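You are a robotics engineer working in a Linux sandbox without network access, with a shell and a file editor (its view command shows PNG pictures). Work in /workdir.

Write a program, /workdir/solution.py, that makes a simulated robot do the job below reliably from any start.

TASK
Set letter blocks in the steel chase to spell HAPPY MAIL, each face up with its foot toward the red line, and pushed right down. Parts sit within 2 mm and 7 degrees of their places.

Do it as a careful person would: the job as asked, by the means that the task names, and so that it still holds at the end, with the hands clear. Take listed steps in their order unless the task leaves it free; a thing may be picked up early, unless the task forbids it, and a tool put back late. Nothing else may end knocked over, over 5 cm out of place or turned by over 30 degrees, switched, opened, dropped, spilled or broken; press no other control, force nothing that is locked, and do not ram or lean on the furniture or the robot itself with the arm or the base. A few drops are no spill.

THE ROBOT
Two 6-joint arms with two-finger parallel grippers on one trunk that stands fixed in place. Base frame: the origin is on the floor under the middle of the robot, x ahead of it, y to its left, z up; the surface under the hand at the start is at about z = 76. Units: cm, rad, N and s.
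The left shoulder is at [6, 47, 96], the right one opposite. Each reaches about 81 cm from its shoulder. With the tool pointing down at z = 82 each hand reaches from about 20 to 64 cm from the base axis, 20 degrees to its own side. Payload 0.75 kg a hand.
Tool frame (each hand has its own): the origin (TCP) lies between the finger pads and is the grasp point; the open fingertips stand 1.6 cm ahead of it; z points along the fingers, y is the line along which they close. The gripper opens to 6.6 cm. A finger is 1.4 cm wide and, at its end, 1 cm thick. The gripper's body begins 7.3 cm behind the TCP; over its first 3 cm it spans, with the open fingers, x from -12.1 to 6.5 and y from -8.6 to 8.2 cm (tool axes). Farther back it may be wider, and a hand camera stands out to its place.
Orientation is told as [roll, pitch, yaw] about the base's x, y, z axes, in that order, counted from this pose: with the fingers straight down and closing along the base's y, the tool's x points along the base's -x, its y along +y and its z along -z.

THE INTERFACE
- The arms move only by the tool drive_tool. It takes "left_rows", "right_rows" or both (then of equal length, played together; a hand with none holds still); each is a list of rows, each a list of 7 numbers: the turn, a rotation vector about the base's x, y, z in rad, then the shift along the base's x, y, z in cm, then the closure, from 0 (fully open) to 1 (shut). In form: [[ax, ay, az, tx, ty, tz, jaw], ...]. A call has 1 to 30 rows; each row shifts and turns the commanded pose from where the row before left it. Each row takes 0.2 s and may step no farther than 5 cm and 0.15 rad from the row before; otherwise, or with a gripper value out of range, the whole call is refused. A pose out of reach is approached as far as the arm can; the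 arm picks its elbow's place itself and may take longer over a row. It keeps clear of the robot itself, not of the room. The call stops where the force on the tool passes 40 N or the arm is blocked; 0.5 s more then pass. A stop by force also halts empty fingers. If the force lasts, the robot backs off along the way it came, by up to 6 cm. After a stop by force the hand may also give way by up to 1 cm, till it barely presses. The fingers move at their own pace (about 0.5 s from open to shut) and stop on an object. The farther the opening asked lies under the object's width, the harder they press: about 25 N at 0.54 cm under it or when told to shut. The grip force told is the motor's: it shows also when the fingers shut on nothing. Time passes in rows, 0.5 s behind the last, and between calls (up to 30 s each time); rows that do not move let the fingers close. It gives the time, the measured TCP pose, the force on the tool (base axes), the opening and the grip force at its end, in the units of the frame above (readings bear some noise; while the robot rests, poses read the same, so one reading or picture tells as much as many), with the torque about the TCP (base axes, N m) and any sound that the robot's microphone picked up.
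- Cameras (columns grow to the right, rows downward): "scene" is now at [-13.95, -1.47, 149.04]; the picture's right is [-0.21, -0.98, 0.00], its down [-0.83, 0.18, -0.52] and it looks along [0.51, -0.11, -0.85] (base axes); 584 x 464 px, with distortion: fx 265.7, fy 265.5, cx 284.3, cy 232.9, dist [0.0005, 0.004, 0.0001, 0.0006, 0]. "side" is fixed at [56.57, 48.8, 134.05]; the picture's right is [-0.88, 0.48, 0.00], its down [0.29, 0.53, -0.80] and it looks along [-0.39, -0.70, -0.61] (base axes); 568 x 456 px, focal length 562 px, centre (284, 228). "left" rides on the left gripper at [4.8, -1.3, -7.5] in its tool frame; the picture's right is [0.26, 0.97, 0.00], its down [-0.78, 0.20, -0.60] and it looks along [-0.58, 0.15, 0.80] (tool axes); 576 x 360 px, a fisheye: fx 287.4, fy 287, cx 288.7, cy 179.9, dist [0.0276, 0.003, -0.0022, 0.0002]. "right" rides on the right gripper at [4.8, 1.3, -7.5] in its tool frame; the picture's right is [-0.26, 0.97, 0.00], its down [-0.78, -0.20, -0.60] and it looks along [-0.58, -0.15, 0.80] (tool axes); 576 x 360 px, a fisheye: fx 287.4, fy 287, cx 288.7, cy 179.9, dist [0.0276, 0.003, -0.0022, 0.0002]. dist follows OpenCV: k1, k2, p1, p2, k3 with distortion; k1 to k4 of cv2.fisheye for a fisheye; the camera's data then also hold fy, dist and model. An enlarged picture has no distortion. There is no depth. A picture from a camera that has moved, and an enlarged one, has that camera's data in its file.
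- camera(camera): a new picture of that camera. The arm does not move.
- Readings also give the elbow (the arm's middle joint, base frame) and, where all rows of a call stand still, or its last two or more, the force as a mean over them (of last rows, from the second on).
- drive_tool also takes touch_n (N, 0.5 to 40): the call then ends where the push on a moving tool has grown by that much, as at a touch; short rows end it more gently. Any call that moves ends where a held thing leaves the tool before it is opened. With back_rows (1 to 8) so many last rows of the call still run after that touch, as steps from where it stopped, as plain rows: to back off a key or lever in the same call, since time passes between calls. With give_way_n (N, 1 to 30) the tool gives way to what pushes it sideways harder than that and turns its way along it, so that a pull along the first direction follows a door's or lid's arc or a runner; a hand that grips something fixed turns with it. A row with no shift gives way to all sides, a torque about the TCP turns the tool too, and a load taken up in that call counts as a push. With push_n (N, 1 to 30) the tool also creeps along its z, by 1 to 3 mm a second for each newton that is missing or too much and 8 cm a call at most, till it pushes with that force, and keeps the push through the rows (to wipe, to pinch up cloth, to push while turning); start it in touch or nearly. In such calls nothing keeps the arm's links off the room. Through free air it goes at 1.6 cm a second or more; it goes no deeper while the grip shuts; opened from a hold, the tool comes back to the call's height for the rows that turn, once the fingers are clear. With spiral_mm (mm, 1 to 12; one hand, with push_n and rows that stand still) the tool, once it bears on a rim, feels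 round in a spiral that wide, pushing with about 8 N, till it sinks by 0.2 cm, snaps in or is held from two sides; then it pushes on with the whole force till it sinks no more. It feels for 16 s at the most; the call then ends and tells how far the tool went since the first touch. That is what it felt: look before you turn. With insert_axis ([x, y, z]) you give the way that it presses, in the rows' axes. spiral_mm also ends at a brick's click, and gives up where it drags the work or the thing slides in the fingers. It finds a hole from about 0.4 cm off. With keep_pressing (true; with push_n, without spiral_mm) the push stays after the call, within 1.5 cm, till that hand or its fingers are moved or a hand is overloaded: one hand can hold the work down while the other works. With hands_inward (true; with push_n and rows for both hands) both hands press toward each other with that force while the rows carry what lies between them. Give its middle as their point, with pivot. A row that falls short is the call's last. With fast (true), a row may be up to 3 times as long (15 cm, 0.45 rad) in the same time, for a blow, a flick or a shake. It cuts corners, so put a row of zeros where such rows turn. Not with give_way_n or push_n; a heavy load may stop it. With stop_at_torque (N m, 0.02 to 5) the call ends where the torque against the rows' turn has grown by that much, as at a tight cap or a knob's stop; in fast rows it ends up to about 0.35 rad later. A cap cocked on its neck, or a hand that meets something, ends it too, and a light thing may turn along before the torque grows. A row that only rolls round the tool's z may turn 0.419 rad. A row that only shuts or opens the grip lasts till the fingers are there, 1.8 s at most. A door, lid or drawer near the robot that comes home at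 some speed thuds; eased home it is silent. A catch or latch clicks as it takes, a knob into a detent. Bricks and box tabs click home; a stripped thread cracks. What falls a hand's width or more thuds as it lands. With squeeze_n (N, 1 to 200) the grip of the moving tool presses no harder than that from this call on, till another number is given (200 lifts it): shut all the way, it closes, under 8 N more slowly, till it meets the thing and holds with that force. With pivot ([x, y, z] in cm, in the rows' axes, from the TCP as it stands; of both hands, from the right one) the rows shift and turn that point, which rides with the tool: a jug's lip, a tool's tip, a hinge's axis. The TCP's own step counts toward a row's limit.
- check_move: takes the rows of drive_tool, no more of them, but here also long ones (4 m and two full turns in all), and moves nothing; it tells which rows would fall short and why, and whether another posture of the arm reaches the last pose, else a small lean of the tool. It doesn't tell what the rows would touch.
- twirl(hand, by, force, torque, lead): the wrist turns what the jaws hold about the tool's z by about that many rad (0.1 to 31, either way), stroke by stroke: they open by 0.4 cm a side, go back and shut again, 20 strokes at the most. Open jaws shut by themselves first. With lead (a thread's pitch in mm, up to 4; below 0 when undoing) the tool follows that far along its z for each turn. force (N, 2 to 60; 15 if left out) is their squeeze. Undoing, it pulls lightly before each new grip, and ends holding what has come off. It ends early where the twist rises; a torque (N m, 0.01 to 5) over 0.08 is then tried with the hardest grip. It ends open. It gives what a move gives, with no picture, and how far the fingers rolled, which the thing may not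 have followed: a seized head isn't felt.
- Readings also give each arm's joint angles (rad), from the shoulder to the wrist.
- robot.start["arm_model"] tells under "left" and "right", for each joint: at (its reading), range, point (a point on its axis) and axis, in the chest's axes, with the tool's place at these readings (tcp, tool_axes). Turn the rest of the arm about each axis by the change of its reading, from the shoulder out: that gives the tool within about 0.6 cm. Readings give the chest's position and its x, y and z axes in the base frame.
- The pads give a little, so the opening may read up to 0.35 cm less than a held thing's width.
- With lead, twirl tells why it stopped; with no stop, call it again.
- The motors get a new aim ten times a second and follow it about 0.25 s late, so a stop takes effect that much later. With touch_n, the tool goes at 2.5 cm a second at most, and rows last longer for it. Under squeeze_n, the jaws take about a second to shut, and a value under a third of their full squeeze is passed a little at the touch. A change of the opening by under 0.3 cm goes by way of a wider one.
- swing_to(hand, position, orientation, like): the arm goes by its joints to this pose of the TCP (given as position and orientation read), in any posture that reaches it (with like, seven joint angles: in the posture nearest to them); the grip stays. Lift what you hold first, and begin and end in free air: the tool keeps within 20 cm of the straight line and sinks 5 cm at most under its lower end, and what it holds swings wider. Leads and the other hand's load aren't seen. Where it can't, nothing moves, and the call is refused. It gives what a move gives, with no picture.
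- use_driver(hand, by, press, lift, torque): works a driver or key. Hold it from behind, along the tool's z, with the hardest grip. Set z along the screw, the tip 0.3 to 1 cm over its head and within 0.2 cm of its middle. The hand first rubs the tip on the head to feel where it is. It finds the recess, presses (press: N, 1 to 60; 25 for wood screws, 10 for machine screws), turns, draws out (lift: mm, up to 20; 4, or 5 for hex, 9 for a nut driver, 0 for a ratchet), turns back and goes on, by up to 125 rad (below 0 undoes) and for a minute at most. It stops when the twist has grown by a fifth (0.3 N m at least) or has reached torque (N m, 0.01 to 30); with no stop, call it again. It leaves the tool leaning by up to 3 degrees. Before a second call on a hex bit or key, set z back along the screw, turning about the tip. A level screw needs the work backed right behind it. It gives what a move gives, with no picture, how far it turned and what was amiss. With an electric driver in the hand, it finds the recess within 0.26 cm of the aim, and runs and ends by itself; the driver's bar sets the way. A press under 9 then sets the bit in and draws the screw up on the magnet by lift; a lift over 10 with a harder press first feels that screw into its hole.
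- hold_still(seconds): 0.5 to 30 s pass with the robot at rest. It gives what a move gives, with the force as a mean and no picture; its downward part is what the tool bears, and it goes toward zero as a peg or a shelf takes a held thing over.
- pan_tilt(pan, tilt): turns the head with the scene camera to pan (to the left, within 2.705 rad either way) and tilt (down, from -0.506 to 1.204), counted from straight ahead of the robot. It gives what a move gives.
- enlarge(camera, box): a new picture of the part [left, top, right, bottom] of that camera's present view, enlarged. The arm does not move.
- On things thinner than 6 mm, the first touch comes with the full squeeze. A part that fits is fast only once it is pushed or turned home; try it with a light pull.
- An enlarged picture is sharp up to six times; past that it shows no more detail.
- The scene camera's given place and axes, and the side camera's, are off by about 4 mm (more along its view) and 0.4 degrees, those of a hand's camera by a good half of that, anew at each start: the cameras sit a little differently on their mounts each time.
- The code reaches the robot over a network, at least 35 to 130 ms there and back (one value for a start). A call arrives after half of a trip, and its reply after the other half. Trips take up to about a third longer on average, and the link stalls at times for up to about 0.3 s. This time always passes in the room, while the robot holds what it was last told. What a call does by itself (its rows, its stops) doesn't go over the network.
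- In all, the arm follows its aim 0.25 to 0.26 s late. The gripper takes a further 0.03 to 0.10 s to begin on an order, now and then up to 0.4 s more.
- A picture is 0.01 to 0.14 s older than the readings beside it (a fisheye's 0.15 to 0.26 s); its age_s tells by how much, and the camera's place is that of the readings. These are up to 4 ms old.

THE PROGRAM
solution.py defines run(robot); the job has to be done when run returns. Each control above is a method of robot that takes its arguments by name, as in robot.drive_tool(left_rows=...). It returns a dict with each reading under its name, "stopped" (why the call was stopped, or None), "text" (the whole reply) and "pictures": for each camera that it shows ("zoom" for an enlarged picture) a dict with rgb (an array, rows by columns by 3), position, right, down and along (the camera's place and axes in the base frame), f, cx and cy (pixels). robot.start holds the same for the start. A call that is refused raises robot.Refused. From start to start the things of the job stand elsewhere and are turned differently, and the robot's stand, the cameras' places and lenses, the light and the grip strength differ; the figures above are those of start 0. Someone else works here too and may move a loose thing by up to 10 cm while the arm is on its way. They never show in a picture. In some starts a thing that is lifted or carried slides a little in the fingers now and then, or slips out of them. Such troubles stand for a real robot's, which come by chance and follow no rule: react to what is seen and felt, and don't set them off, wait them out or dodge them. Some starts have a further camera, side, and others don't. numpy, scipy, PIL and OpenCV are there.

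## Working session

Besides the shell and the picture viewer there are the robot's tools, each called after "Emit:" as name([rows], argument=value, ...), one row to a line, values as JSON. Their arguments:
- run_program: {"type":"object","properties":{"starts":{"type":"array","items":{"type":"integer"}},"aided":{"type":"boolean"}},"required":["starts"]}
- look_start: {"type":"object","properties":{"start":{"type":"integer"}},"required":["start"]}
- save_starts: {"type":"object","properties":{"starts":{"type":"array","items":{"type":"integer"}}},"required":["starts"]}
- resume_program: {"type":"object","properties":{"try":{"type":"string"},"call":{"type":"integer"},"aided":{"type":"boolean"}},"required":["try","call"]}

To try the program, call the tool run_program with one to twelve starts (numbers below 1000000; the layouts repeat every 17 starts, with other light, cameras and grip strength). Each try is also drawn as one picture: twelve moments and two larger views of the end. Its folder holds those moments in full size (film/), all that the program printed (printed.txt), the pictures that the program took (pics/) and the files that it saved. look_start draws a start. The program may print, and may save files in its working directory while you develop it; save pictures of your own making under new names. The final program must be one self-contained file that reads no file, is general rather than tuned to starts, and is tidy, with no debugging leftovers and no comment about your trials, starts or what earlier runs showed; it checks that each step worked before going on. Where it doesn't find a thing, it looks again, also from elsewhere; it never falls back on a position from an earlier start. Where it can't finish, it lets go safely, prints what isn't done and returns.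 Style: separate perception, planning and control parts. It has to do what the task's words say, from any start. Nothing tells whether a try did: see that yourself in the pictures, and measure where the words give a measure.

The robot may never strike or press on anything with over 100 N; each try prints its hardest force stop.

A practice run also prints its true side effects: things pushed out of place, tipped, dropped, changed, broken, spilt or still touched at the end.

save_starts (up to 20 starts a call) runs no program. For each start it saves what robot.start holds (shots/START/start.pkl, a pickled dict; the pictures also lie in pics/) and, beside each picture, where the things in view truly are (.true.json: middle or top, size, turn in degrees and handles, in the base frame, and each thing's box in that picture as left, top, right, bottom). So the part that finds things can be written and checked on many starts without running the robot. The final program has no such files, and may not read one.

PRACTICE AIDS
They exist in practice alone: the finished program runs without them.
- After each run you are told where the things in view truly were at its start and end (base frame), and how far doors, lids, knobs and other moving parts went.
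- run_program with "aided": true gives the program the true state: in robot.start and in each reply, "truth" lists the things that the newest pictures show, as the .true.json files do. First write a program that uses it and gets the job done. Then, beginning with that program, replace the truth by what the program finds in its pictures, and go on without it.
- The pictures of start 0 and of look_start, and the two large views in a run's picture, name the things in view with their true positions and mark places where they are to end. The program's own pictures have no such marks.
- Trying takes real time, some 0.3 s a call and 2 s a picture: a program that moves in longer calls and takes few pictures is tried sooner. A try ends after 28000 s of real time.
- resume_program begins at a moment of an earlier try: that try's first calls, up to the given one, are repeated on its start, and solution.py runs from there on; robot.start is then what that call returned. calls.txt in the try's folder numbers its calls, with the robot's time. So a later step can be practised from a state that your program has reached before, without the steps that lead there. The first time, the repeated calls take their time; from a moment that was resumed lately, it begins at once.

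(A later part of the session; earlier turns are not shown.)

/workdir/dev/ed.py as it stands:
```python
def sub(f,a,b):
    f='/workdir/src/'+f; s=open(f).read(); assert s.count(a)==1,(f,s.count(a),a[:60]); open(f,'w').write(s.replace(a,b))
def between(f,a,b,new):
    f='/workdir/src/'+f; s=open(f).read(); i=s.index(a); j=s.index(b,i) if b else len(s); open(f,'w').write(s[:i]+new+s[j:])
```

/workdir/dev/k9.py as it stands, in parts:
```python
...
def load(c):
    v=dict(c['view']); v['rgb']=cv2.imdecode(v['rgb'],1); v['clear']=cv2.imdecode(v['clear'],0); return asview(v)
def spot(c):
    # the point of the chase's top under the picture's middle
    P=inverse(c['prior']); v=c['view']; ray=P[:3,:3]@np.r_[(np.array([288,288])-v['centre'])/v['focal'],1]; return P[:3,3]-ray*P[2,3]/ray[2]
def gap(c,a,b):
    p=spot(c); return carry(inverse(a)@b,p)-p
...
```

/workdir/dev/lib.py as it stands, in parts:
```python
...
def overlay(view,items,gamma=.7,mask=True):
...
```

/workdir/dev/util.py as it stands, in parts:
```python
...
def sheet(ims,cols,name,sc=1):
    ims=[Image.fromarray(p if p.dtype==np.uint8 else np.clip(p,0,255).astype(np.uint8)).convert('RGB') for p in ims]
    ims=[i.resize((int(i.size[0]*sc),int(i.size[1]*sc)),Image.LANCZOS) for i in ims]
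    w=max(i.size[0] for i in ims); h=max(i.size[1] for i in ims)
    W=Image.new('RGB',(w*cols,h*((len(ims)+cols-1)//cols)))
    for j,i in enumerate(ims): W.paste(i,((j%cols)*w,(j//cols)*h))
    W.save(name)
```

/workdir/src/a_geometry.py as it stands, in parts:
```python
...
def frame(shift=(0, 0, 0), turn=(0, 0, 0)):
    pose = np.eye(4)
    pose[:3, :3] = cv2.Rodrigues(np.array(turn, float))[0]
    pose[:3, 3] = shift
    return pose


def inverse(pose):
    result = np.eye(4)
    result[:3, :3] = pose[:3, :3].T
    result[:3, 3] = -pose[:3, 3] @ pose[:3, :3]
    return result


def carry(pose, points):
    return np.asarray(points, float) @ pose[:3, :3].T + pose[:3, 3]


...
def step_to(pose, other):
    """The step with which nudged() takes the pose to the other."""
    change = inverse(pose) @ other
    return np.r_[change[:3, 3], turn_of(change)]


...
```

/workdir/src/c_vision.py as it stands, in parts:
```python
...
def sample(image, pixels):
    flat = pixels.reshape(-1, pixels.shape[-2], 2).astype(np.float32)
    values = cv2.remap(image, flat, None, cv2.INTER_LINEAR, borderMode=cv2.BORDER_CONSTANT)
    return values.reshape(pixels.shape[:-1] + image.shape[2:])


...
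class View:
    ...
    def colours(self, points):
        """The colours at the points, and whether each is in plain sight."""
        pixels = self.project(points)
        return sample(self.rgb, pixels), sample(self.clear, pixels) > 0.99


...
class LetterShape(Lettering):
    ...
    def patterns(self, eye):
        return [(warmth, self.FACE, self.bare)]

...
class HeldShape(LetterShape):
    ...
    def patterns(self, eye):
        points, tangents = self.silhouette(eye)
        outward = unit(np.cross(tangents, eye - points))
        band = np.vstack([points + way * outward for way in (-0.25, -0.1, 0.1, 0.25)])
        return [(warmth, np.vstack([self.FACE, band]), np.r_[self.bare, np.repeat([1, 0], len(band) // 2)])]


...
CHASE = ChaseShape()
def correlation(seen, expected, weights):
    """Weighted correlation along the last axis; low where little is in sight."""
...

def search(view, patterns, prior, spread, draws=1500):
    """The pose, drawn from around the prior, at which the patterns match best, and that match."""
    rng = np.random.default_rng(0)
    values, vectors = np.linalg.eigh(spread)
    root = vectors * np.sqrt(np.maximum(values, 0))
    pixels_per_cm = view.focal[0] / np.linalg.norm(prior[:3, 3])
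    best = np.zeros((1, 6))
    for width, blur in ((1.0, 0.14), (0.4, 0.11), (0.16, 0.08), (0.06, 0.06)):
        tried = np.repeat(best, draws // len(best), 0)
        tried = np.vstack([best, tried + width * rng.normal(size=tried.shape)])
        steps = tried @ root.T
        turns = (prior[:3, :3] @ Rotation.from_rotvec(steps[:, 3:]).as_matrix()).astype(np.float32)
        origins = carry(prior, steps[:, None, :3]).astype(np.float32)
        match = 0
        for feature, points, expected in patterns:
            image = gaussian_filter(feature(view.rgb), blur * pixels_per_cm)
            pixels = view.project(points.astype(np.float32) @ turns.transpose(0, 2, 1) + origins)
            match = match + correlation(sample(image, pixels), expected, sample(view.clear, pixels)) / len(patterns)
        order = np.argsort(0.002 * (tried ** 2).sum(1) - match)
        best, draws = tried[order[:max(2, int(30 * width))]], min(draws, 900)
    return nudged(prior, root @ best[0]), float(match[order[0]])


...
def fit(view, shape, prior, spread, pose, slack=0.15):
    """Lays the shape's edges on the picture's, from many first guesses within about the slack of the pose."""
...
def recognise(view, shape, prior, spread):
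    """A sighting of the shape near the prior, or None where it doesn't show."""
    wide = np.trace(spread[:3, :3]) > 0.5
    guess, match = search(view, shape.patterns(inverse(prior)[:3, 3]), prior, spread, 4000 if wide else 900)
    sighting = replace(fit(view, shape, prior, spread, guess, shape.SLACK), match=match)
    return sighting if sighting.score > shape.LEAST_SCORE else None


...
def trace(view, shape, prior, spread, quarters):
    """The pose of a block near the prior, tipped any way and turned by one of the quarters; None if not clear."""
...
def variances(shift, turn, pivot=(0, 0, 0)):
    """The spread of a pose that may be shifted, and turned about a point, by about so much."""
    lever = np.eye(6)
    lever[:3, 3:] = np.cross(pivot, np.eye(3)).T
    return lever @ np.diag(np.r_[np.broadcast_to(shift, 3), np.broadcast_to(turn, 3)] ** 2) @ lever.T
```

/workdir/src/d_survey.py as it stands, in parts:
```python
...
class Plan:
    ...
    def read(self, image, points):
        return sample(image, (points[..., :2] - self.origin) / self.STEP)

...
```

```bash
cd /workdir; cat src/h_job.py; cat dev/k9.py; cat dev/k3.py
```

```text
# ======================================================================
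# Control: the job
# ======================================================================

MOST_ROUNDS, MOST_IDLE_ROUNDS, MOST_TRANSFERS = 20, 6, 80
HEAD_POSES = [(0.0, 0.98), (0.0, 0.98), (0.2, 0.9), (-0.2, 1.05)]


class Job:
    def __init__(self, robot):
        self.robot = robot
        self.arms = {side: Arm(robot, side) for side in ("left", "right")}
        self.eyes = {side: arm.eye for side, arm in self.arms.items()}
        self.calibrated, self.proven, self.busy_side = set(), set(), None
        self.scene, self.bumps, self.overviews = Scene(), [], []
        self.unchecked, self.reseated = list(POCKET_X), Counter()
        self.transfers = self.idle_rounds = 0

    @property
    def planner(self):
        return Planner(self.scene, self.eyes, self.bumps)

    def run(self):
        """Works in rounds, each from a fresh look at the table; gives whether the job is done.

        A hand that meets a setback before it has moved a block as meant is calibrated anew.
        """
        for _ in range(MOST_ROUNDS):
            try:
                self.withdraw()
                self.survey()
                if not self.scene.empty_slots and not self.unchecked:
                    return True
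                self.work()
            except (Setback, self.robot.Refused) as setback:
                print("Looking again:", setback)
                self.calibrated -= {self.busy_side} - self.proven
            if self.idle_rounds >= MOST_IDLE_ROUNDS:
                break
        return False

    def withdraw(self):
        """Frees the hands and takes them out of the head camera's way."""
        for arm in self.arms.values():
            if arm.block is not None and not arm.holds_block():
                arm.block = None
                arm.set_opening(Grip.opening)
            if not arm.aim_known:
                arm.park()
            if arm.block is not None:
                self.set_aside(arm)
        for arm in self.arms.values():
            arm.park()

    def give_up(self):
        """Leaves with the hands empty and clear, as far as that goes, and tells what isn't done."""
        for _ in range(3):
            try:
                self.withdraw()
                break
            except (Setback, self.robot.Refused) as setback:
                print("The hands are not clear:", setback)
        empty = self.scene.empty_slots
        for label, slots in (("Not set:", empty), ("Not checked:", [s for s in self.unchecked if s not in empty])):
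            if slots:
                print(label, ", ".join(f"{TEXT[slot]} in place {slot + 1}" for slot in slots))

    def survey(self):
        """Reads the table anew, with the head turned otherwise where the last looks led to nothing."""
        pan, dip = HEAD_POSES[self.idle_rounds % len(HEAD_POSES)]
        self.idle_rounds += 1
        self.robot.pan_tilt(pan=pan, tilt=dip)
        wide = View(self.robot.camera(camera="scene")["pictures"]["scene"])
        views = [View(self.robot.enlarge(camera="scene", box=box)["pictures"]["zoom"]) for box in zoom_boxes(wide)]
        scene = read_scene(views, self.scene)
        if scene is None:
            raise Setback("the chase was not found")
        for eye in self.eyes.values():
            eye.loosen(0.1)
        self.scene = scene
        self.overviews = list(self.planner.overviews())

    def work(self):
        for side in self.arms:
            if side not in self.calibrated:
                self.calibrate(side)
        while (self.scene.empty_slots or self.unchecked) and self.transfers < MOST_TRANSFERS:
            if not self.scene.empty_slots:
                self.inspect(self.unchecked[-1])
            elif (transfer := self.planner.next_transfer()) is None:
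                self.search()
            elif transfer.block.letter == BLANK and not transfer.block.foot_known:
                self.find_face(transfer.block)
            elif transfer.goal is not None and not transfer.block.foot_known:
                self.find_foot(transfer.block)
            else:
                self.transfers += 1
                self.carry_out(transfer)

    # ---- Looking with the hands

    def take_up(self, side):
        """The arm, with the other one out of its way."""
        for other, arm in self.arms.items():
            if other != side:
                arm.park()
        self.busy_side = side
        return self.arms[side]

    def look_from(self, side, pose):
        """The arm, with its open hand at the pose."""
        arm = self.take_up(side)
        arm.travel(pose, TRAVEL_Z)
        arm.set_opening(FULL_OPENING)
        return arm

    def calibrate(self, side):
        """Finds the fingers in the hand's camera, and then the hand, at first roughly, from looks at the chase."""
        arm, eye, poses = self.take_up(side), self.eyes[side], self.planner.chase_lookouts(side)
        arm.rise(TRAVEL_Z)
        arm.set_opening(FULL_OPENING)
        eye.start_over(arm.reading)
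        pictures = itertools.chain([View(self.robot.start["pictures"][side])],
                                   (arm.picture(enlarged=False) for _ in arm.tour(raised(pose, 4) for pose in poses)))
        if not any(eye.find_fingers(view, arm.opening) for view in pictures):
            raise Setback(f"the {side} fingers were not found")
        looks = (arm.look(enlarged=False) for _ in arm.tour(poses))
        if not any(eye.take_bearings(view, self.scene.chase, self.scene.blocks) for view in looks):
            raise Setback(f"the {side} hand did not find the chase")
        for pose in arm.tour(poses):
            self.find_chase(arm, arm.look(enlarged=pose is poses[-1]))
        self.calibrated.add(side)

    def find_chase(self, arm, view):
        """Corrects the hand's pose by the chase in this picture or, failing that, in a wide one."""
        others = [block for block in self.scene.blocks if block is not arm.block]
        if not arm.eye.sight_chase(view, self.scene.chase, others):
            held = [Block(arm.block.letter, arm.held)] if arm.block else []
            if not arm.eye.sight_chase(arm.look(enlarged=False), self.scene.chase, others + held):
                raise Setback("the chase is not where it was")

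    def measure(self, arm, block):
        """Measures a loose block in a new picture, and gives that."""
        view = arm.look(subject=block.pose)
        if not arm.eye.sight_block(view, self.scene, block, STANDING_DOUBT):
            self.scene.forget(block)
            raise Setback(f"{block.letter} is not where it was")
        return view

    def disturbed(self, arm, block):
        """Whether a block, or what stands beside it, is found otherwise than was planned for."""
        planned = block.pose
        crowded = bool(self.scene.add_neighbours(self.measure(arm, block), block))
        return crowded or (np.abs(step_to(planned, block.pose)) > [0.7, 0.7, 0.7, 0.15, 0.15, 0.25]).any()

    def find_foot(self, block):
        """Looks at a side of a block whose letter reads the same upside down."""
        for side, pose in self.planner.wall_lookouts(block, (-1, 1))[:4]:
            arm = self.look_from(side, pose)
            view = self.measure(arm, block)
            if not block.upright:
                return
            as_believed = arm.eye.faces_foot(view, block)
            if as_believed is not None:
                block.pose = block.pose @ frame(turn=np.pi * (not as_believed) * Z)
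                block.foot_known = True
                return
        raise Setback(f"the foot of {block.letter} was not seen")

    def find_face(self, blank):
        """Looks at the sides of what may be a toppled block until one shows a letter; gives whether it is one."""
        sightings = []
        for _ in range(4):
            for lookout in self.planner.wall_lookouts(blank, [-1])[:1]:
                arm = self.look_from(*lookout)
                view = arm.look(subject=blank.pose)
                sightings.append(arm.eye.sight_blank(view, blank))
                if arm.eye.read_face(view, lying(blank.pose), self.scene.stray_letters):
                    self.scene.confirm(blank)
                    return True
            blank.pose = blank.pose @ frame(turn=np.pi / 2 * Z)
        face_down = sum(sightings) >= max(1, len(sightings) - 1) and not self.scene.over_pocket(blank)
        if face_down:
            self.scene.confirm(blank)
        else:
            self.scene.forget(blank)
        return face_down

    def search(self):
        """Looks over the table from near by for blocks that the head's camera doesn't show."""
        if not self.scene.lost_letters:
            raise Setback("no block can be taken to its pocket")
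        known = len(self.scene.blocks)
        while len(self.scene.blocks) == known:
            if not self.overviews:
                self.scene.phantoms.clear()
                raise Setback("not found: " + ", ".join(self.scene.lost_letters))
            view = self.look_from(*self.overviews.pop(0)).look(enlarged=False)
            self.scene.add_letters([view])
            self.scene.add_blanks([view])

    def inspect(self, slot):
        """Looks at a set block once more, after all its neighbours are in."""
        lookouts = self.planner.seat_lookouts(slot, self.busy_side)
        if not lookouts:
            raise Setback(f"no hand gets over {TEXT[slot]}")
        arm = self.look_from(*lookouts[0])
        self.find_chase(arm, arm.look())
        self.unchecked.remove(slot)
        self.check_seat(arm, slot)

    def check_seat(self, arm, slot):
        """Counts a set block as loose again unless it is right down in its pocket."""
        block, goal = self.scene.placed[slot], self.scene.chase @ seat(slot)
        block.pose = goal
        if not arm.eye.sight_block(arm.look(), self.scene, block, SEATED_DOUBT):
            del self.scene.placed[slot]
            raise Setback(f"{block.letter} is not in its pocket")
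        off, leniency = step_to(goal, block.pose), 1 + 0.2 * self.reseated[slot]
        if max(np.linalg.norm(off[:2]) / 0.3, off[2] / 0.12, np.linalg.norm(off[3:]) / 0.07) > leniency:
            print(f"{block.letter} is not right down")
            self.reseated[slot] += 1
            self.scene.unset(block)

    # ---- Moving blocks

    def carry_out(self, transfer):
        arm, block, grip = self.approach(transfer), transfer.block, transfer.grip
        self.scene.unset(block)
        if self.disturbed(arm, block):
            return
        self.poise(arm, block, grip)
        if block.letter != BLANK and block.upright and self.disturbed(arm, block):
            return
        self.unchecked = list(POCKET_X)
        self.pick(arm, block, grip)
        if transfer.goal is None:
            self.set_aside(arm)
            if block.letter == BLANK and self.find_face(block):
                self.turn_up(block)
        elif transfer.slot is None:
            self.stand_on_margin(arm, transfer.goal, grip.opening)
        else:
            self.insert(arm, transfer.goal, grip.opening)
            self.scene.loose.remove(block)
            self.scene.placed[transfer.slot] = block
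            self.check_seat(arm, transfer.slot)
        self.proven.add(arm.side)
        self.idle_rounds = 0

    def approach(self, transfer):
        """The arm, with its open hand over the block."""
        return self.look_from(transfer.side, raised(transfer.grip.at(transfer.block.pose), 3.2))

    @staticmethod
    def poise(arm, block, grip):
        """Narrows the fingers and brings their tips to just over the block."""
        arm.set_opening(grip.opening)
        arm.go(raised(grip.at(block.pose), 1.6), pace=0.8)

    def pick(self, arm, block, grip):
        grasp = grip.at(block.pose)
        arm.settle(raised(grasp, 1.6), 0.1, leeway=0.35)
        if arm.lower(raised(grasp, 0.1)) < 0.45:
            arm.settle(grasp, 0.15, leeway=0.15)
        if (arm.pose - grasp)[2, 3] > 0.3:
            self.bumps.extend(fingertips(arm.pose, grip.opening))
            raise Setback(f"the fingers did not get down beside {block.letter}")
        arm.set_opening(0)
        missed = step_to(grasp, arm.pose)[:3] * [1, 0, 1]
        arm.block, arm.hold = block, grip.hold @ frame(missed)
        if not arm.holds_block():
            if block.letter == BLANK:
                self.scene.forget(block)
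            raise Setback(f"{block.letter} is not between the fingers")

    def check_hold(self, arm):
        """Measures the held block and the chase in one picture."""
        view, shape = arm.look(), HeldShape(arm.block.letter, self.scene.shown_height(arm.held))
        hold = arm.eye.measure_hold(view, shape, arm.hold) if arm.holds_block() else None
        if hold is None:
            raise Setback(f"{arm.block.letter} is not in the fingers as it was")
        arm.hold = hold
        self.find_chase(arm, view)

    def hover_over(self, arm, pose, tolerance):
        """Brings the held block from above to just over a pose."""
        if abs(lean_of(arm.hold)) > MOST_LEAN + 0.05:
            raise Setback(f"{arm.block.letter} has turned in the fingers")
        arm.go(raised(pose, 0.75) @ arm.hold, pace=0.6)
        arm.settle(raised(pose, 0.7) @ arm.hold, 0.15)
        self.check_hold(arm)
        arm.settle(raised(pose, 0.5) @ arm.hold, tolerance)

    @staticmethod
    def leave(arm, pose, opening):
        """Lets go of the held block, which stands at the pose, and lifts the fingers clear of it."""
        arm.block.pose = pose
        arm.release(opening)
        arm.go(raised(arm.pose, 2.5), pace=0.6)

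    def stand_on_margin(self, arm, goal, opening):
        arm.travel(raised(goal, 2.0) @ arm.hold, TRAVEL_Z + 0.3)
        self.check_hold(arm)
        self.hover_over(arm, goal, 0.08)
        if arm.touch_down(goal @ arm.hold) > 0.5:
            raise Setback(f"something is under {arm.block.letter}")
        self.leave(arm, goal, opening)

    def insert(self, arm, goal, opening):
        """Tries the pocket's mouth lightly, and pushes the block right down once it has entered."""
        mouth, aside = raised(goal, POCKET_DEPTH), np.zeros(3)
        arm.travel(raised(mouth, 2.0) @ arm.hold, TRAVEL_Z + 0.3)
        self.check_hold(arm)
        for _ in range(8):
            self.hover_over(arm, mouth @ frame(aside), 0.04)
            arm.lower(mouth @ frame(aside - 0.55 * Z) @ arm.hold)
            self.check_hold(arm)
            off = carry(inverse(mouth) @ arm.held, -BLOCK_HEIGHT * Z) + BLOCK_HEIGHT * Z
            if -off[2] > 0.1 + min(2 * np.abs(off[:2]).max(), 0.25) and tilt(arm.held) < 0.1:
                arm.lower(goal @ frame(off * [0.5, 0.5, 0] - 0.4 * Z) @ arm.hold)
                self.check_hold(arm)
                if (arm.held - goal)[2, 3] < 0.4 and tilt(arm.held) < 0.1:
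                    return self.leave(arm, goal, opening)
            aside[:2] = np.clip(aside[:2] - 0.7 * off[:2], -0.13, 0.13)
            arm.go(raised(arm.pose, (mouth - arm.held)[2, 3] + 1.2), pace=0.6)
            self.check_hold(arm)
        raise Setback(f"{arm.block.letter} did not go into its pocket")

    def set_aside(self, arm):
        """Stands the held block on a free spot; one that the hand can't quite turn up falls the last bit."""
        arm.rise(TRAVEL_Z + 0.5)
        if arm.block.letter != BLANK:
            hold = arm.eye.measure_hold(arm.look(), LETTERS[arm.block.letter], arm.hold)
            arm.hold = arm.hold if hold is None else hold
        goal = self.planner.clearing(arm.side, arm.block, arm.hold)
        arm.travel(raised(goal, 1.0) @ arm.hold, TRAVEL_Z + 0.5)
        arm.settle(raised(goal, 1.0) @ arm.hold, 0.15)
        arm.touch_down(goal @ arm.hold)
        self.leave(arm, standing(goal), Grip.opening)

    def turn_up(self, block):
        """Takes a toppled block from the side of its face and stands it up; one that lies face down is rolled over."""
        block.pose, block.foot_known = lying(block.pose), False
        for looked in (False, True):
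            transfer = self.planner.aside(block)
            if transfer is None:
                raise Setback("no hand gets at the toppled block")
            arm = self.approach(transfer)
            if not looked and (face := arm.eye.read_face(arm.look(), block.pose, self.scene.stray_letters)):
                block.letter, block.pose, block.foot_known = face.letter, face.pose, face.foot_known
        self.poise(arm, block, transfer.grip)
        self.pick(arm, block, transfer.grip)
        self.set_aside(arm)


def run(robot):
    job = Job(robot)
    if job.run():
        print(f"{TEXT} is set.")
    else:
        job.give_up()
exec(open('/workdir/dev/lib.py').read())
def load(c):
    v=dict(c['view']); v['rgb']=cv2.imdecode(v['rgb'],1); v['clear']=cv2.imdecode(v['clear'],0); return asview(v)
def spot(c):
    # the point of the chase's top under the picture's middle
    P=inverse(c['prior']); v=c['view']; ray=P[:3,:3]@np.r_[(np.array([288,288])-v['centre'])/v['focal'],1]; return P[:3,3]-ray*P[2,3]/ray[2]
def gap(c,a,b):
    p=spot(c); return carry(inverse(a)@b,p)-p
if __name__=='__main__':
    part=int(sys.argv[2]); files=sorted(glob.glob('/workdir/runs/*/chase.pkl'))[part::2]
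    if sys.argv[1]=='ref':
        for f in files:
            C=pickle.load(open(f,'rb'))
            for c in C:
                if 'ref' in c or c['view']['fisheye'] is not None or c['pose'] is None: continue
                v=load(c); wide=c['spread']+variances((.2,0,0),0)
                S=[fit(v,CHASE,c['pose'],wide,c['pose']@frame(x*X),.08) for x in (0,-.6,-.45,-.3,-.15,.15,.3,.45,.6)]
                b=max(S,key=lambda s:s.likeness); c['ref']=b.pose; g=gap(c,b.pose,c['pose'])
                if abs(g[0])>.08: print(c['tag'],c['placed'],c['held'],'x %.1f'%spot(c)[0],'off',g,'like %.3f %.3f'%(S[0].likeness,b.likeness),'prior off',gap(c,b.pose,c['prior']),flush=True)
            pickle.dump(C,open(f,'wb'))
    else:
        rng=np.random.default_rng(part); res=[]
        for f in files:
            for c in pickle.load(open(f,'rb')):
                if 'ref' not in c: continue
                v=load(c); prior=c['prior']@frame(rng.normal()*float(sys.argv[3])*X); spread=c['spread']+variances((float(sys.argv[3])*.7,0,0),0)
                r=recognise(v,CHASE,prior,spread); g=gap(c,c['ref'],r.pose) if r else np.full(3,np.nan); res.append((*g,r.score if r else 0))
                if not abs(g[0])<.1 or abs(g[1])>.1: print(c['tag'],len(c['placed']),c['held'],'x %.1f'%spot(c)[0],'off',g,'prior off',gap(c,c['ref'],prior)[:2],r and '%.2f'%r.score,flush=True)
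        res=np.array(res); print(len(res),'bad',(~(np.abs(res[:,:2]).max(1)<.1)).sum(),'median abs',np.nanmedian(np.abs(res[:,:3]),0),'scores',np.percentile(res[:,3],[0,1,10,50]))
# benchmark of the first calibration look under random pose errors
exec(open('/workdir/dev/lib.py').read())
import copy
def cases():
    for f in sorted(glob.glob('/workdir/runs/*/calib.pkl')):
        for c in pickle.load(open(f,'rb')):
            if len(c['looks'])>=3: yield c
def eye_of(c):
    start=dict(c['start'],pictures={c['side']:dict(c['pic'],rgb=np.zeros((10,10,3),np.uint8))})
    e=HandEye(Chain(start,c['side']),start,c['side']); L=c['looks'][0]
    e.errors,e.spread,e.mount,e.reading=L['errors'].copy(),L['spread'].copy(),L['mount'],L['reading']
    return e
def truth_of(c):
    e=eye_of(c); e.errors=c['looks'][1]['errors'].copy(); T=e.in_camera(c['looks'][0]['chase'])
    return T@frame(PITCH*X) if c['run'].endswith('030_start300') and c['side']=='left' else T
LOG=[]
_rec=recognise
def recognise(view,shape,prior,spread):
    r=_rec(view,shape,prior,spread); LOG.append(r); return r
if __name__=='__main__':
    margins=[]
    part,n,scale=int(sys.argv[1]),int(sys.argv[2]),float(sys.argv[3]); rng=np.random.default_rng(part); res=[]
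    for i,c in enumerate(cases()):
        if i%2!=part: continue
        L=c['looks'][0]; T=truth_of(c); row=[]
        for k in range(n):
            e=eye_of(c); S=e.slopes(e.reading,L['chase']); C=S@e.spread@S.T
            own=step_to(e.in_camera(L['chase']),T)
            if k:
                want=scale*rng.multivariate_normal(np.zeros(6),C)
                e.errors=e.errors+e.spread@S.T@np.linalg.solve(C,own-want)
            before=step_to(e.in_camera(L['chase']),T)
            LOG.clear(); v=asview(L['view']); t=time.process_time()
            B=[Block(*b) for b in L['blocks']]; ok=e.take_bearings(v,L['chase'],B) and e.sight_chase(v,L['chase'],B)
            err=step_to(e.in_camera(L['chase']),T); bad=np.abs(err[:2]).max()>.6
            good=[r.score for r in LOG[:-1] if r and np.abs(step_to(T,r.pose)[:2]).max()<.6]; other=[r.score for r in LOG[:-1] if r and np.abs(step_to(T,r.pose)[:2]).max()>1.2]
            margins.append((max(good,default=0),max(other,default=0)))
            res.append((ok,bad,time.process_time()-t)); row.append(('%.1f'%before[0])+('' if ok and not bad else '!%.1f,%.1f'%(err[0],err[1]) if ok else '?'))
        if any('!' in r or '?' in r for r in row): print(c['run'][5:],c['side'],c['placed'],' '.join(row),flush=True)
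    res=np.array(res); print('n',len(res),'wrong',int((res[:,0]*res[:,1]).sum()),'refused',int((1-res[:,0]).sum()),'t %.1f'%res[:,2].mean())
    m=np.array(margins); print('true',np.sort(m[:,0])[:6],'alias',np.sort(m[:,1])[-6:],'margin',np.sort(m[:,0]-m[:,1])[:6])
```

```bash
cd /workdir; export OMP_NUM_THREADS=1 OPENBLAS_NUM_THREADS=1; cat dev/lib.py | head -40; (python3 dev/k9.py test 0 0.1 > /tmp/k9_0.txt 2>&1 &) ; python3 dev/k9.py test 1 0.1 > /tmp/k9_1.txt 2>&1; sleep 20; cut -c1-170 /tmp/k9_0.txt /tmp/k9_1.txt | head -40
```

```text
import sys,json,glob,pickle,time,os
from PIL import Image
for f in sorted(glob.glob('/workdir/src/[a-z]_*.py')): exec(compile(open(f).read(),f,'exec'))
np.set_printoptions(precision=3,suppress=True,linewidth=200)
def loadpic(f):
    d=json.load(open(f[:-4]+'.json')); d['rgb']=np.array(Image.open(f).convert('RGB')); return d
def sheet(ims,cols,name='/workdir/pics/a.png',sc=1):
    ims=[Image.fromarray(p if p.dtype==np.uint8 else np.clip(p,0,255).astype(np.uint8)).convert('RGB') for p in ims]
    ims=[i.resize((int(i.size[0]*sc),int(i.size[1]*sc)),Image.LANCZOS) for i in ims]
    w=max(i.size[0] for i in ims); h=max(i.size[1] for i in ims)
    W=Image.new('RGB',(w*cols,h*((len(ims)+cols-1)//cols)))
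    for j,i in enumerate(ims): W.paste(i,((j%cols)*w,(j//cols)*h))
    W.save(name)
def overlay(view,items,gamma=.7,mask=True):
    im=(255*(view.rgb/255.)**gamma).astype(np.uint8).copy()
    if mask:
        e=cv2.morphologyEx(view.clear,cv2.MORPH_GRADIENT,np.ones((2,2)))>0; im[e]=(80,80,255)
    for shape,pose in items:
        P,T,C=shape.edges(inverse(pose)[:3,3]); u=view.project(carry(pose,P))
        for (x,y),c in zip(np.round(u).astype(int),C):
            if 0<=x<im.shape[1]-1 and 0<=y<im.shape[0]-1: im[y:y+2,x:x+2]=(0,255,0) if c.any() else (255,255,0)
    return im
def crop(view,items,centre,half=100,sc=4,gamma=.6):
    x0,y0=(np.array(centre)-half).astype(int); M=np.array([[sc,0,-x0*sc],[0,sc,-y0*sc]],float)
    im=cv2.warpAffine((255*(view.rgb/255.)**gamma).astype(np.uint8),M,(2*half*sc,)*2,flags=cv2.INTER_CUBIC)
    for shape,pose,col in items:
        P,T,C=shape.edges(inverse(pose)[:3,3]); u=(view.project(carry(pose,P))-[x0,y0])*sc
        for x,y in np.round(u).astype(int): cv2.circle(im,(int(x),int(y)),1,col,-1)
    return im
def asview(d):
    v=View.__new__(View); v.__dict__.update(d); v.rgb=v.rgb.astype(np.float32); v.clear=v.clear.astype(np.float32); return v
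300[310] 7 True x 10.2 off [ 0.127  0.001 -0.01 ] prior off [ 0.114 -0.004] 1.31
300[362] 9 False x 12.7 off [ 0.286  0.002 -0.004] prior off [ 0.205 -0.01 ] 1.35
313[310] 7 True x 10.0 off [ 0.1   -0.004 -0.001] prior off [-0.055  0.013] 1.30
315[270] 7 True x -3.9 off [-0.424  0.001 -0.001] prior off [-0.207  0.068] 1.28
315[362] 8 True x 12.3 off [nan nan nan] prior off [0.108 0.018] None
315[395] 9 False x 10.5 off [ 0.381 -0.002  0.012] prior off [0.291 0.015] 1.28
321[168] 4 True x -0.0 off [-0.402  0.004  0.035] prior off [-0.389  0.018] 1.02
334 bad 7 median abs [0.    0.    0.002] scores [0.    1.162 1.333 1.696]
312[355] 7 True x 10.1 off [ 0.102 -0.001  0.011] prior off [-0.099 -0.012] 1.41
312[405] 8 True x 12.3 off [nan nan nan] prior off [ 0.045 -0.005] None
314[373] 9 False x 12.0 off [ 0.272  0.001 -0.008] prior off [ 0.309 -0.006] 1.33
316[332] 7 True x 10.4 off [ 0.102 -0.001  0.005] prior off [-0.124 -0.002] 1.35
318[282] 7 True x -3.4 off [-0.256  0.001  0.001] prior off [-0.143  0.005] 1.32
318[284] 7 True x -3.8 off [ 0.421 -0.    -0.003] prior off [ 0.467 -0.009] 1.31
370 bad 6 median abs [0.    0.    0.002] scores [0.    1.171 1.321 1.687]
```

```bash
cd /workdir; export OMP_NUM_THREADS=1 OPENBLAS_NUM_THREADS=1; cat > dev/k10.py <<'E'
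exec(open('/workdir/dev/k9.py').read().split("if __name__")[0])
want=sys.argv[1:]; ims=[]
for f in sorted(glob.glob('/workdir/runs/*/chase.pkl')):
    for c in pickle.load(open(f,'rb')):
        if c['tag'] in want and 'ref' in c:
            v=load(c); ims.append(overlay(v,[(CHASE,c['ref'])])); print(c['tag'],np.sqrt(np.diag(c['spread'])))
sheet(ims,3)
E
python3 dev/k10.py '315[270]' '318[282]' '300[362]' '315[362]' '321[168]' '313[310]' | head
```

```text
300[362] [0.061 0.078 0.126 0.026 0.01  0.004]
313[310] [0.035 0.044 0.091 0.026 0.009 0.003]
315[270] [0.119 0.119 0.133 0.026 0.011 0.007]
315[362] [0.041 0.055 0.116 0.026 0.009 0.004]
318[282] [0.12  0.123 0.135 0.026 0.011 0.007]
321[168] [0.037 0.037 0.055 0.026 0.009 0.003]
```

View /workdir/pics/a.png

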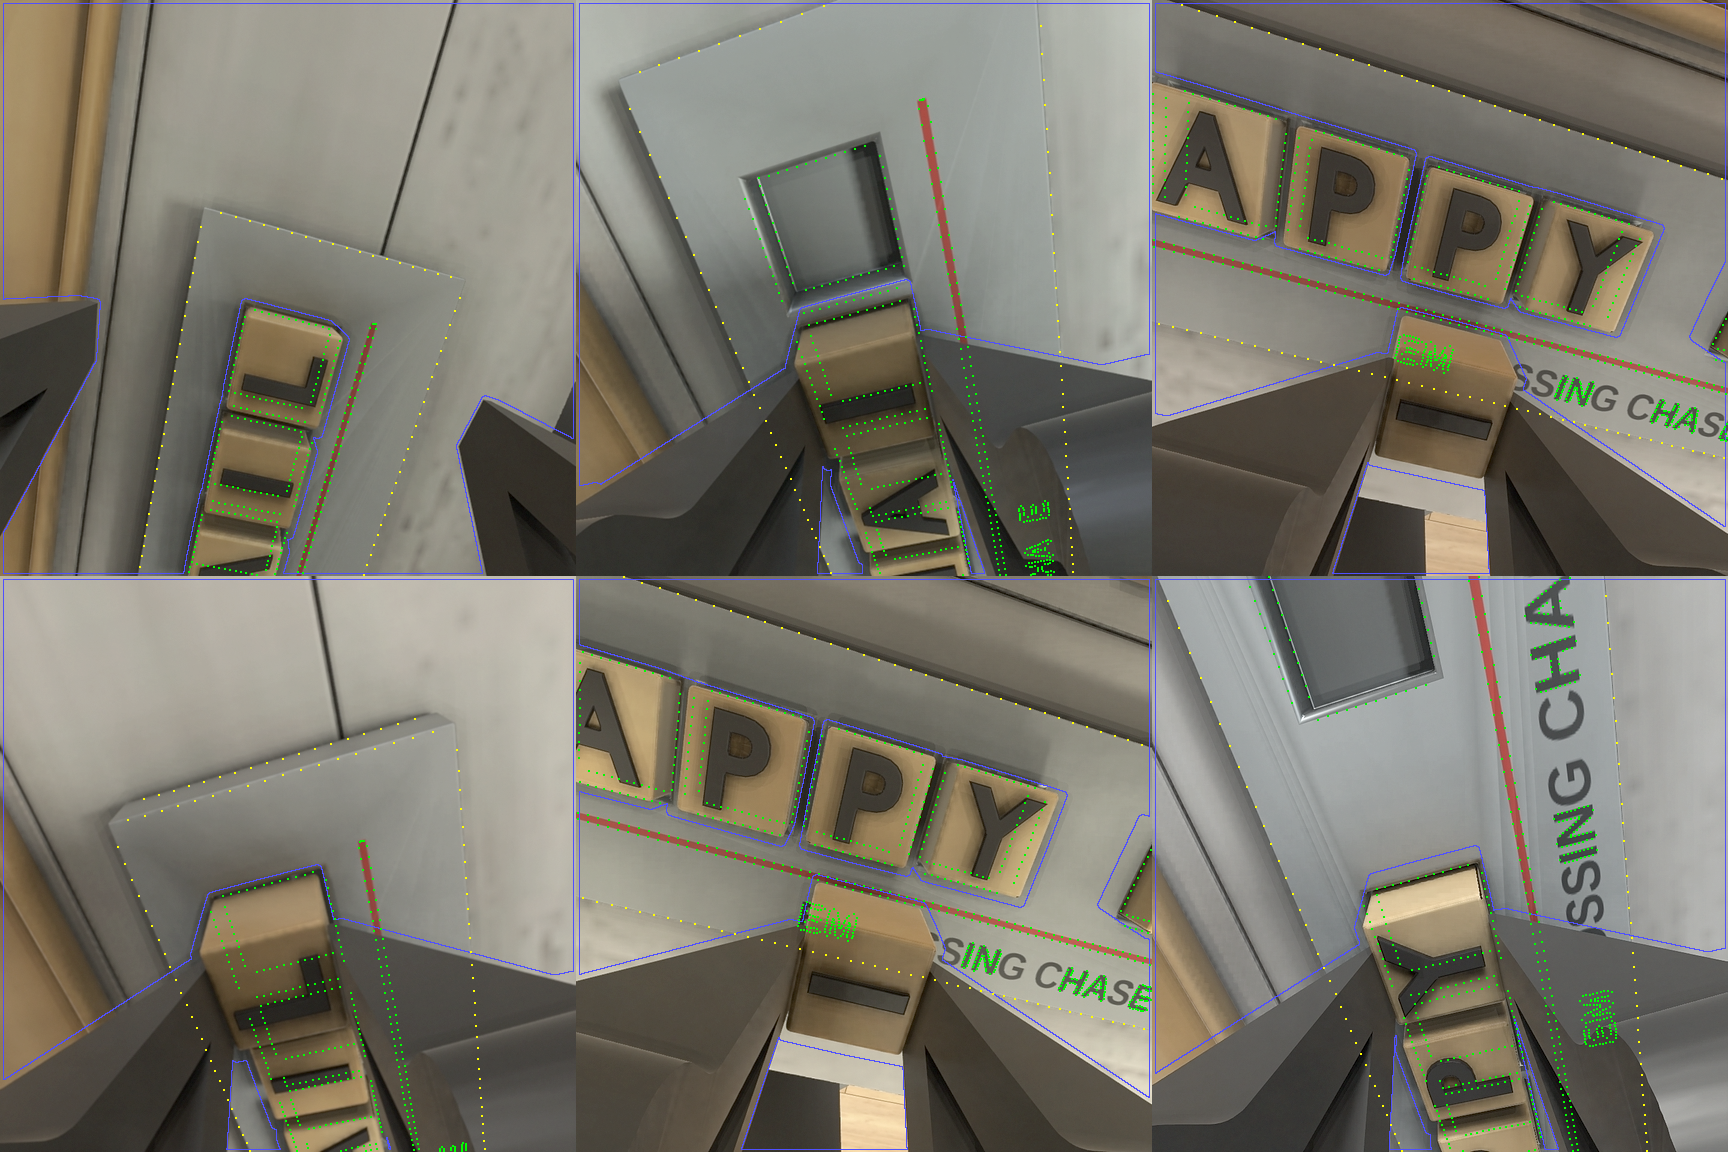

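```bash
cd /workdir; export OMP_NUM_THREADS=1 OPENBLAS_NUM_THREADS=1; cat > dev/k11.py <<'E'
exec(open('/workdir/dev/k9.py').read().split("if __name__")[0])
def recA(view,shape,prior,spread):
    pats=[(f,p[s],e[s]) for f,p,e in shape.patterns(inverse(prior)[:3,3]) if (s:=view.colours(carry(prior,p))[1]).sum()>20]
    guess,match=search(view,pats,prior,spread,900)
    return replace(fit(view,shape,prior,spread,guess,shape.SLACK),match=match)
def rec0(view,shape,prior,spread):
    guess,match=search(view,shape.patterns(inverse(prior)[:3,3]),prior,spread,900)
    return replace(fit(view,shape,prior,spread,guess,shape.SLACK),match=match)
part=int(sys.argv[1]); files=sorted(glob.glob('/workdir/runs/*/chase.pkl'))[part::2]; rng=np.random.default_rng(part); out=[]
for f in files:
    for c in pickle.load(open(f,'rb')):
        if 'ref' not in c: continue
        v=load(c); prior=c['prior']@frame(rng.normal()*.08*X); spread=c['spread']+variances((.08,0,0),0)
        R=[rec0(v,CHASE,prior,spread),recA(v,CHASE,prior,spread),fit(v,CHASE,prior,spread,prior,CHASE.SLACK)]
        St=np.linalg.inv(spread)
        out.append(dict(tag=c['tag'],n=len(c['placed']),held=c['held'],x=spot(c)[0],poff=gap(c,c['ref'],prior)[:2],
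            r=[(*gap(c,c['ref'],r.pose)[:2],r.match,r.support,r.likeness,step_to(prior,r.pose)@St@step_to(prior,r.pose)) for r in R]))
pickle.dump(out,open('/tmp/k11_%d.pkl'%part,'wb'))
E
(python3 dev/k11.py 0 > /tmp/o0.txt 2>&1 &); time python3 dev/k11.py 1 | tail -5; sleep 10; tail -3 /tmp/o0.txt
cat > dev/k12.py <<'E'
import pickle,numpy as np
np.set_printoptions(precision=2,suppress=True,linewidth=220)
O=pickle.load(open('/tmp/k11_0.pkl','rb'))+pickle.load(open('/tmp/k11_1.pkl','rb'))
R=np.array([o['r'] for o in O]); bad=np.abs(R[:,:,:2]).max(2)>.1
print(len(O),'bad',bad.sum(0),'refused',((R[:,:2,2]+R[:,:2,3])<.9).sum(0))
for pair in ((0,2),(1,2)):
  for lam in (0,.002,.005,.01):
    s=R[:,pair,4]-lam*R[:,pair,5]; k=np.array(pair)[s.argmax(1)]; print(pair,lam,bad[np.arange(len(O)),k].sum())
for o,r,b in zip(O,R,bad):
    if b[:2].any() or (r[:2,2]+r[:2,3]).min()<.95: print(o['tag'],o['n'],o['held'],'%.1f'%o['x'],o['poff'],*r[:,[0,2,3,4,5]])
E
python3 dev/k12.py | cut -c1-200 | head -50
```

```text
    return nudged(prior, root @ best[0]), float(match[order[0]])
                                                ~~~~~^^^^^^^^^^
TypeError: 'int' object is not subscriptableTraceback (most recent call last):
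  File "/workdir/dev/k11.py", line 14, in <module>
    R=[rec0(v,CHASE,prior,spread),recA(v,CHASE,prior,spread),fit(v,CHASE,prior,spread,prior,CHASE.SLACK)]
                                  ~~~~^^^^^^^^^^^^^^^^^^^^^^
  File "/workdir/dev/k11.py", line 4, in recA
    guess,match=search(view,pats,prior,spread,900)
                ~~~~~~^^^^^^^^^^^^^^^^^^^^^^^^^^^^
  File "/workdir/src/c_vision.py", line 283, in search
    return nudged(prior, root @ best[0]), float(match[order[0]])
                                                ~~~~~^^^^^^^^^^
TypeError: 'int' object is not subscriptable

real	0m37.907s
user	0m36.983s
sys	0m1.230s
Traceback (most recent call last):
  File "/workdir/dev/k12.py", line 3, in <module>
    O=pickle.load(open('/tmp/k11_0.pkl','rb'))+pickle.load(open('/tmp/k11_1.pkl','rb'))
                  ~~~~^^^^^^^^^^^^^^^^^^^^^^^
FileNotFoundError: [Errno 2] No such file or directory: '/tmp/k11_0.pkl'
```

```bash
cd /workdir; export OMP_NUM_THREADS=1 OPENBLAS_NUM_THREADS=1; sed -i 's/\.sum()>20\]/.sum()>2]/' dev/k11.py; (python3 dev/k11.py 0 > /tmp/o0.txt 2>&1 &); time python3 dev/k11.py 1 2>&1 | tail -5; sleep 15; tail -3 /tmp/o0.txt;  python3 dev/k12.py | cut -c1-200 | head -50
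```

```text
704 bad [14  1  6] refused [3 0]
(0, 2) 0 2
(0, 2) 0.002 2
(0, 2) 0.005 2
(0, 2) 0.01 2
(1, 2) 0 1
(1, 2) 0.002 1
(1, 2) 0.005 1
(1, 2) 0.01 2
300[54] 0 True -9.6 [0.02 0.01] [0.19 0.81 0.58 0.36 6.95] [-0.    0.78  0.57  0.34  0.93] [-0.    0.    0.59  0.34  0.92]
300[310] 7 True 10.2 [ 0.09 -0.  ] [0.13 0.75 0.55 0.31 1.16] [-0.    0.6   0.8   0.44  1.99] [-0.    0.    0.81  0.43  1.96]
300[362] 9 False 12.7 [ 0.17 -0.01] [0.28 0.63 0.71 0.44 2.42] [0.   0.5  1.   0.61 3.83] [-0.    0.    1.    0.61  3.74]
313[310] 7 True 10.0 [-0.04  0.01] [0.1  0.7  0.6  0.4  4.11] [-0.    0.65  0.82  0.53  0.73] [-0.    0.    0.81  0.53  0.72]
315[270] 7 True -3.9 [-0.17  0.07] [-0.25  0.68  0.71  0.49  1.49] [-0.    0.96  1.    0.74  2.62] [-0.    0.    1.    0.74  2.6 ]
315[362] 8 True 12.3 [0.1  0.02] [0.23 0.31 0.24 0.28 2.66] [0.   0.21 0.89 0.54 2.91] [0.   0.   0.89 0.54 2.96]
315[395] 9 False 10.5 [0.25 0.02] [0.38 0.68 0.6  0.4  2.12] [0.   0.5  1.   0.59 3.64] [0.   0.   1.   0.59 3.66]
312[355] 7 True 10.1 [-0.08 -0.01] [0.1  0.77 0.63 0.42 5.18] [-0.    0.68  0.85  0.57  1.42] [-0.    0.    0.85  0.56  1.42]
312[405] 8 True 12.3 [ 0.04 -0.  ] [0.21 0.32 0.25 0.32 3.74] [0.   0.21 0.93 0.66 0.43] [0.   0.   0.93 0.66 0.43]
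314[373] 9 False 12.0 [ 0.26 -0.01] [0.27 0.61 0.72 0.5  0.49] [0.   0.5  1.   0.69 7.57] [0.   0.   1.   0.69 7.54]
316[332] 7 True 10.4 [-0.1 -0. ] [0.1  0.76 0.58 0.4  5.81] [-0.    0.66  0.82  0.54  2.39] [-0.    0.    0.81  0.54  2.34]
318[282] 7 True -3.4 [-0.12  0.  ] [-0.26  0.65  0.68  0.48  1.58] [-0.    0.88  1.    0.77  1.36] [-0.    0.    1.    0.77  1.4 ]
318[284] 7 True -3.8 [ 0.46 -0.01] [0.42 0.65 0.66 0.5  1.26] [0.42 0.67 0.66 0.5  1.19] [0.42 0.   0.66 0.5  1.25]
318[389] 8 True 12.3 [-0.   -0.01] [0.2  0.28 0.24 0.34 5.91] [-0.    0.19  1.    0.65  0.99] [-0.    0.    1.    0.65  0.88]
real	3m27.914s
user	3m17.938s
sys	0m8.508s
```

```bash
cd /workdir; export OMP_NUM_THREADS=1 OPENBLAS_NUM_THREADS=1; cp src/c_vision.py /tmp/c_vision_words.py; cp keep/src031/c_vision.py src/c_vision.py; python3 - <<'E'
exec(open('dev/ed.py').read())
sub('c_vision.py','''def search(view, patterns, prior, spread, draws=1500):
    """The pose, drawn from around the prior, at which the patterns match best, and that match."""
    rng = np.random.default_rng(0)
''','''def is_wide(spread):
    return np.trace(spread[:3, :3]) > 0.5


def search(view, patterns, prior, spread, draws=1500):
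    """The pose, drawn from around the prior, at which the patterns match best, and that match.

    A narrow search leaves out the points that are hidden at the prior.
    """
    rng = np.random.default_rng(0)
    usable = [view.colours(carry(prior, points))[1] | is_wide(spread) for _, points, _ in patterns]
''')
sub('c_vision.py','''        for feature, points, expected in patterns:
''','''        for (feature, points, expected), used in zip(patterns, usable):
''')
sub('c_vision.py','''            match = match + correlation(sample(image, pixels), expected, sample(view.clear, pixels)) / len(patterns)
''','''            weights = used * sample(view.clear, pixels)
            match = match + correlation(sample(image, pixels), expected, weights) / len(patterns)
''')
sub('c_vision.py','''    wide = np.trace(spread[:3, :3]) > 0.5
    guess, match = search(view, shape.patterns(inverse(prior)[:3, 3]), prior, spread, 4000 if wide else 900)
''','''    guess, match = search(view, shape.patterns(inverse(prior)[:3, 3]), prior, spread, 4000 if is_wide(spread) else 900)
''')
E
(python3 dev/k9.py test 0 0.1 > /tmp/k9_0.txt 2>&1 &) ; python3 dev/k9.py test 1 0.1 > /tmp/k9_1.txt 2>&1; sleep 10; cut -c1-170 /tmp/k9_0.txt /tmp/k9_1.txt | head -40; awk 'length>120' src/*.py
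```

```text
300[54] 0 True x -9.6 off [0.189 0.004 0.047] prior off [0.028 0.008] 1.38
319[299] 7 True x 9.4 off [ 0.309 -0.006 -0.032] prior off [ 0.247 -0.001] 1.36
334 bad 2 median abs [0.    0.    0.002] scores [1.021 1.138 1.287 1.588]
318[284] 7 True x -3.8 off [ 0.422 -0.    -0.003] prior off [ 0.467 -0.009] 1.16
370 bad 1 median abs [0.    0.    0.002] scores [1.006 1.106 1.277 1.579]
```

```bash
cd /workdir; export OMP_NUM_THREADS=1 OPENBLAS_NUM_THREADS=1; (python3 dev/k3.py 0 3 1.5 > /tmp/k3_0.txt 2>&1 &) ; (python3 dev/k3.py 1 3 1.5 > /tmp/k3_1.txt 2>&1 &); ls shots | head -30; ls shots/0 shots/0/pics | head -20; python3 - <<'E'
import json,glob
f=sorted(glob.glob('/workdir/shots/0/**/*.true.json',recursive=True))[0]
print(open(f).read()[:1500])
E
```

```text
0
1
10
11
12
13
14
15
16
2
3
4
5
6
7
8
9
shots/0:
pics
start.pkl

shots/0/pics:
000_left.json
000_left.png
000_left.true.json
000_right.json
000_right.png
000_right.true.json
000_scene.json
000_scene.png
000_scene.true.json
000_side.json
000_side.png
000_side.true.json
{"time_s": 0.0, "things": [{"name": "letter h block", "centre": [44.0, -6.0, 77.6], "size": [2.0, 2.0, 2.3], "yaw": -94.0, "tilt": 0, "foot_top_z": [76.4, 78.7], "box": [121, 95, 143, 110]}, {"name": "letter a block", "centre": [39.0, -17.0, 77.6], "size": [2.0, 2.0, 2.3], "yaw": 175.0, "tilt": 0, "foot_top_z": [76.4, 78.7], "box": [48, 51, 75, 78]}, {"name": "letter p block", "centre": [38.5, -0.6, 77.6], "size": [2.0, 2.0, 2.3], "yaw": -1.0, "tilt": 0, "foot_top_z": [76.4, 78.7], "box": [161, 58, 184, 84]}, {"name": "letter p block", "centre": [43.9, -15.4, 77.6], "size": [2.0, 2.0, 2.3], "yaw": -89.0, "tilt": 0, "foot_top_z": [76.4, 78.7], "box": [61, 87, 86, 111]}, {"name": "letter y block", "centre": [36.6, -6.6, 77.6], "size": [2.0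, 2.0, 2.3], "yaw": -162.0, "tilt": 0, "foot_top_z": [76.4, 78.7], "box": [113, 39, 142, 63]}, {"name": "letter m block", "centre": [32.6, -35.7, 77.2], "size": [2.0, 2.0, 2.3], "yaw": -93.0, "tilt": 0, "foot_top_z": [76.0, 78.3], "box": [-29, 5, -6, 35]}, {"name": "letter a block", "centre": [44.5, 11.0, 77.6], "size": [2.0, 2.0, 2.3], "yaw": -151.0, "tilt": 0, "foot_top_z": [76.4, 78.7], "box": [249, 120, 270, 144]}, {"name": "letter i block", "centre": [43.7, 4.9, 77.6], "size": [2.0, 2.0, 2.3], "yaw": -88.0, "tilt": 0, "foot_top_z": [76.4, 78.7], "box": [202, 106, 222, 129]}, {"name": "letter l block", "centre": [38.1, 9.9, 77.6], "size": [2.0, 2.0, 2.3], "yaw": -81.0, "tilt": 0, "foot_top_z": [76.4, 78.7], "box": [250, 71, 269, 93]}, {"na
```

```bash
cd /workdir; python3 - <<'E'
import json,glob,numpy as np
for s in range(17):
    T={}
    for f in glob.glob(f'/workdir/shots/{s}/pics/*.true.json'):
        for t in json.load(open(f))['things']: T[(t['name'],tuple(t.get('centre',t.get('top',[0]))))]=t
    B=np.array([k[1] for k in T if 'block' in k[0]])
    oth=[(k[0],k[1][:2],T[k].get('yaw')) for k in T if 'block' not in k[0]]
    print(s,len(B),'x %.0f..%.0f y %.0f..%.0f'%(B[:,0].min(),B[:,0].max(),B[:,1].min(),B[:,1].max()),[o for o in oth if 'chase' in o[0] or 'tray' in o[0]])
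E
```

```text
0 14 x 33..44 y -36..11 [('steel chase', (29.2, -9.0), -90.0), ('type tray', (41.3, -6.1), -88.0)]
1 14 x 31..52 y -21..15 [('steel chase', (34.2, -4.0), -90.0), ('type tray', (46.6, -4.0), -90.0)]
2 14 x 32..51 y -24..15 [('steel chase', (34.2, -4.0), -90.0), ('type tray', (46.6, -4.0), -90.0)]
3 14 x 32..49 y -23..12 [('steel chase', (34.2, -4.0), -90.0), ('type tray', (46.6, -4.0), -90.0)]
4 13 x 31..44 y -37..10 [('steel chase', (29.2, -9.0), -90.0), ('type tray', (41.6, -9.0), -90.0)]
5 14 x 42..49 y -14..22 [('steel chase', (34.2, 1.0), -90.0), ('type tray', (46.2, 4.0), -89.0)]
6 13 x 34..47 y -32..10 [('type tray', (41.8, -8.9), -90.0), ('steel chase', (29.2, -9.0), -90.0)]
7 14 x 34..51 y -22..14 [('steel chase', (34.2, -4.0), -90.0), ('type tray', (46.6, -4.0), -90.0)]
8 14 x 30..46 y -28..18 [('steel chase', (29.2, 1.0), -90.0), ('type tray', (41.6, 1.0), -90.0)]
9 13 x 42..49 y -21..15 [('steel chase', (34.2, -4.0), -90.0), ('type tray', (46.0, -3.7), -90.0)]
10 14 x 36..49 y -22..13 [('steel chase', (34.2, -4.0), -90.0), ('type tray', (46.6, -4.0), -90.0)]
11 14 x 31..45 y -22..17 [('steel chase', (29.2, 1.0), -90.0), ('type tray', (41.3, 0.5), -90.0)]
12 14 x 41..49 y -30..13 [('steel chase', (34.2, -4.0), -90.0), ('type tray', (46.4, -3.0), -89.0)]
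13 14 x 31..44 y -30..9 [('steel chase', (29.2, -9.0), -90.0)]
14 14 x 28..44 y -28..9 [('type tray', (41.6, -9.0), -90.0), ('steel chase', (29.2, -9.0), -90.0)]
15 14 x 30..47 y -29..9 [('steel chase', (29.2, -9.0), -90.0), ('type tray', (41.6, -9.0), -90.0)]
16 14 x 26..47 y -34..8 [('type tray', (41.6, -9.0), -90.0)]
```

```bash
cd /workdir; sleep 330; cut -c1-200 /tmp/k3_0.txt /tmp/k3_1.txt | head -20; pgrep -f k3.py; df -h /workdir | tail -1; du -sh runs
```

```text
8185
8187
/dev/vda        252G  6.6G   75G   9% /
4.8G	runs
```

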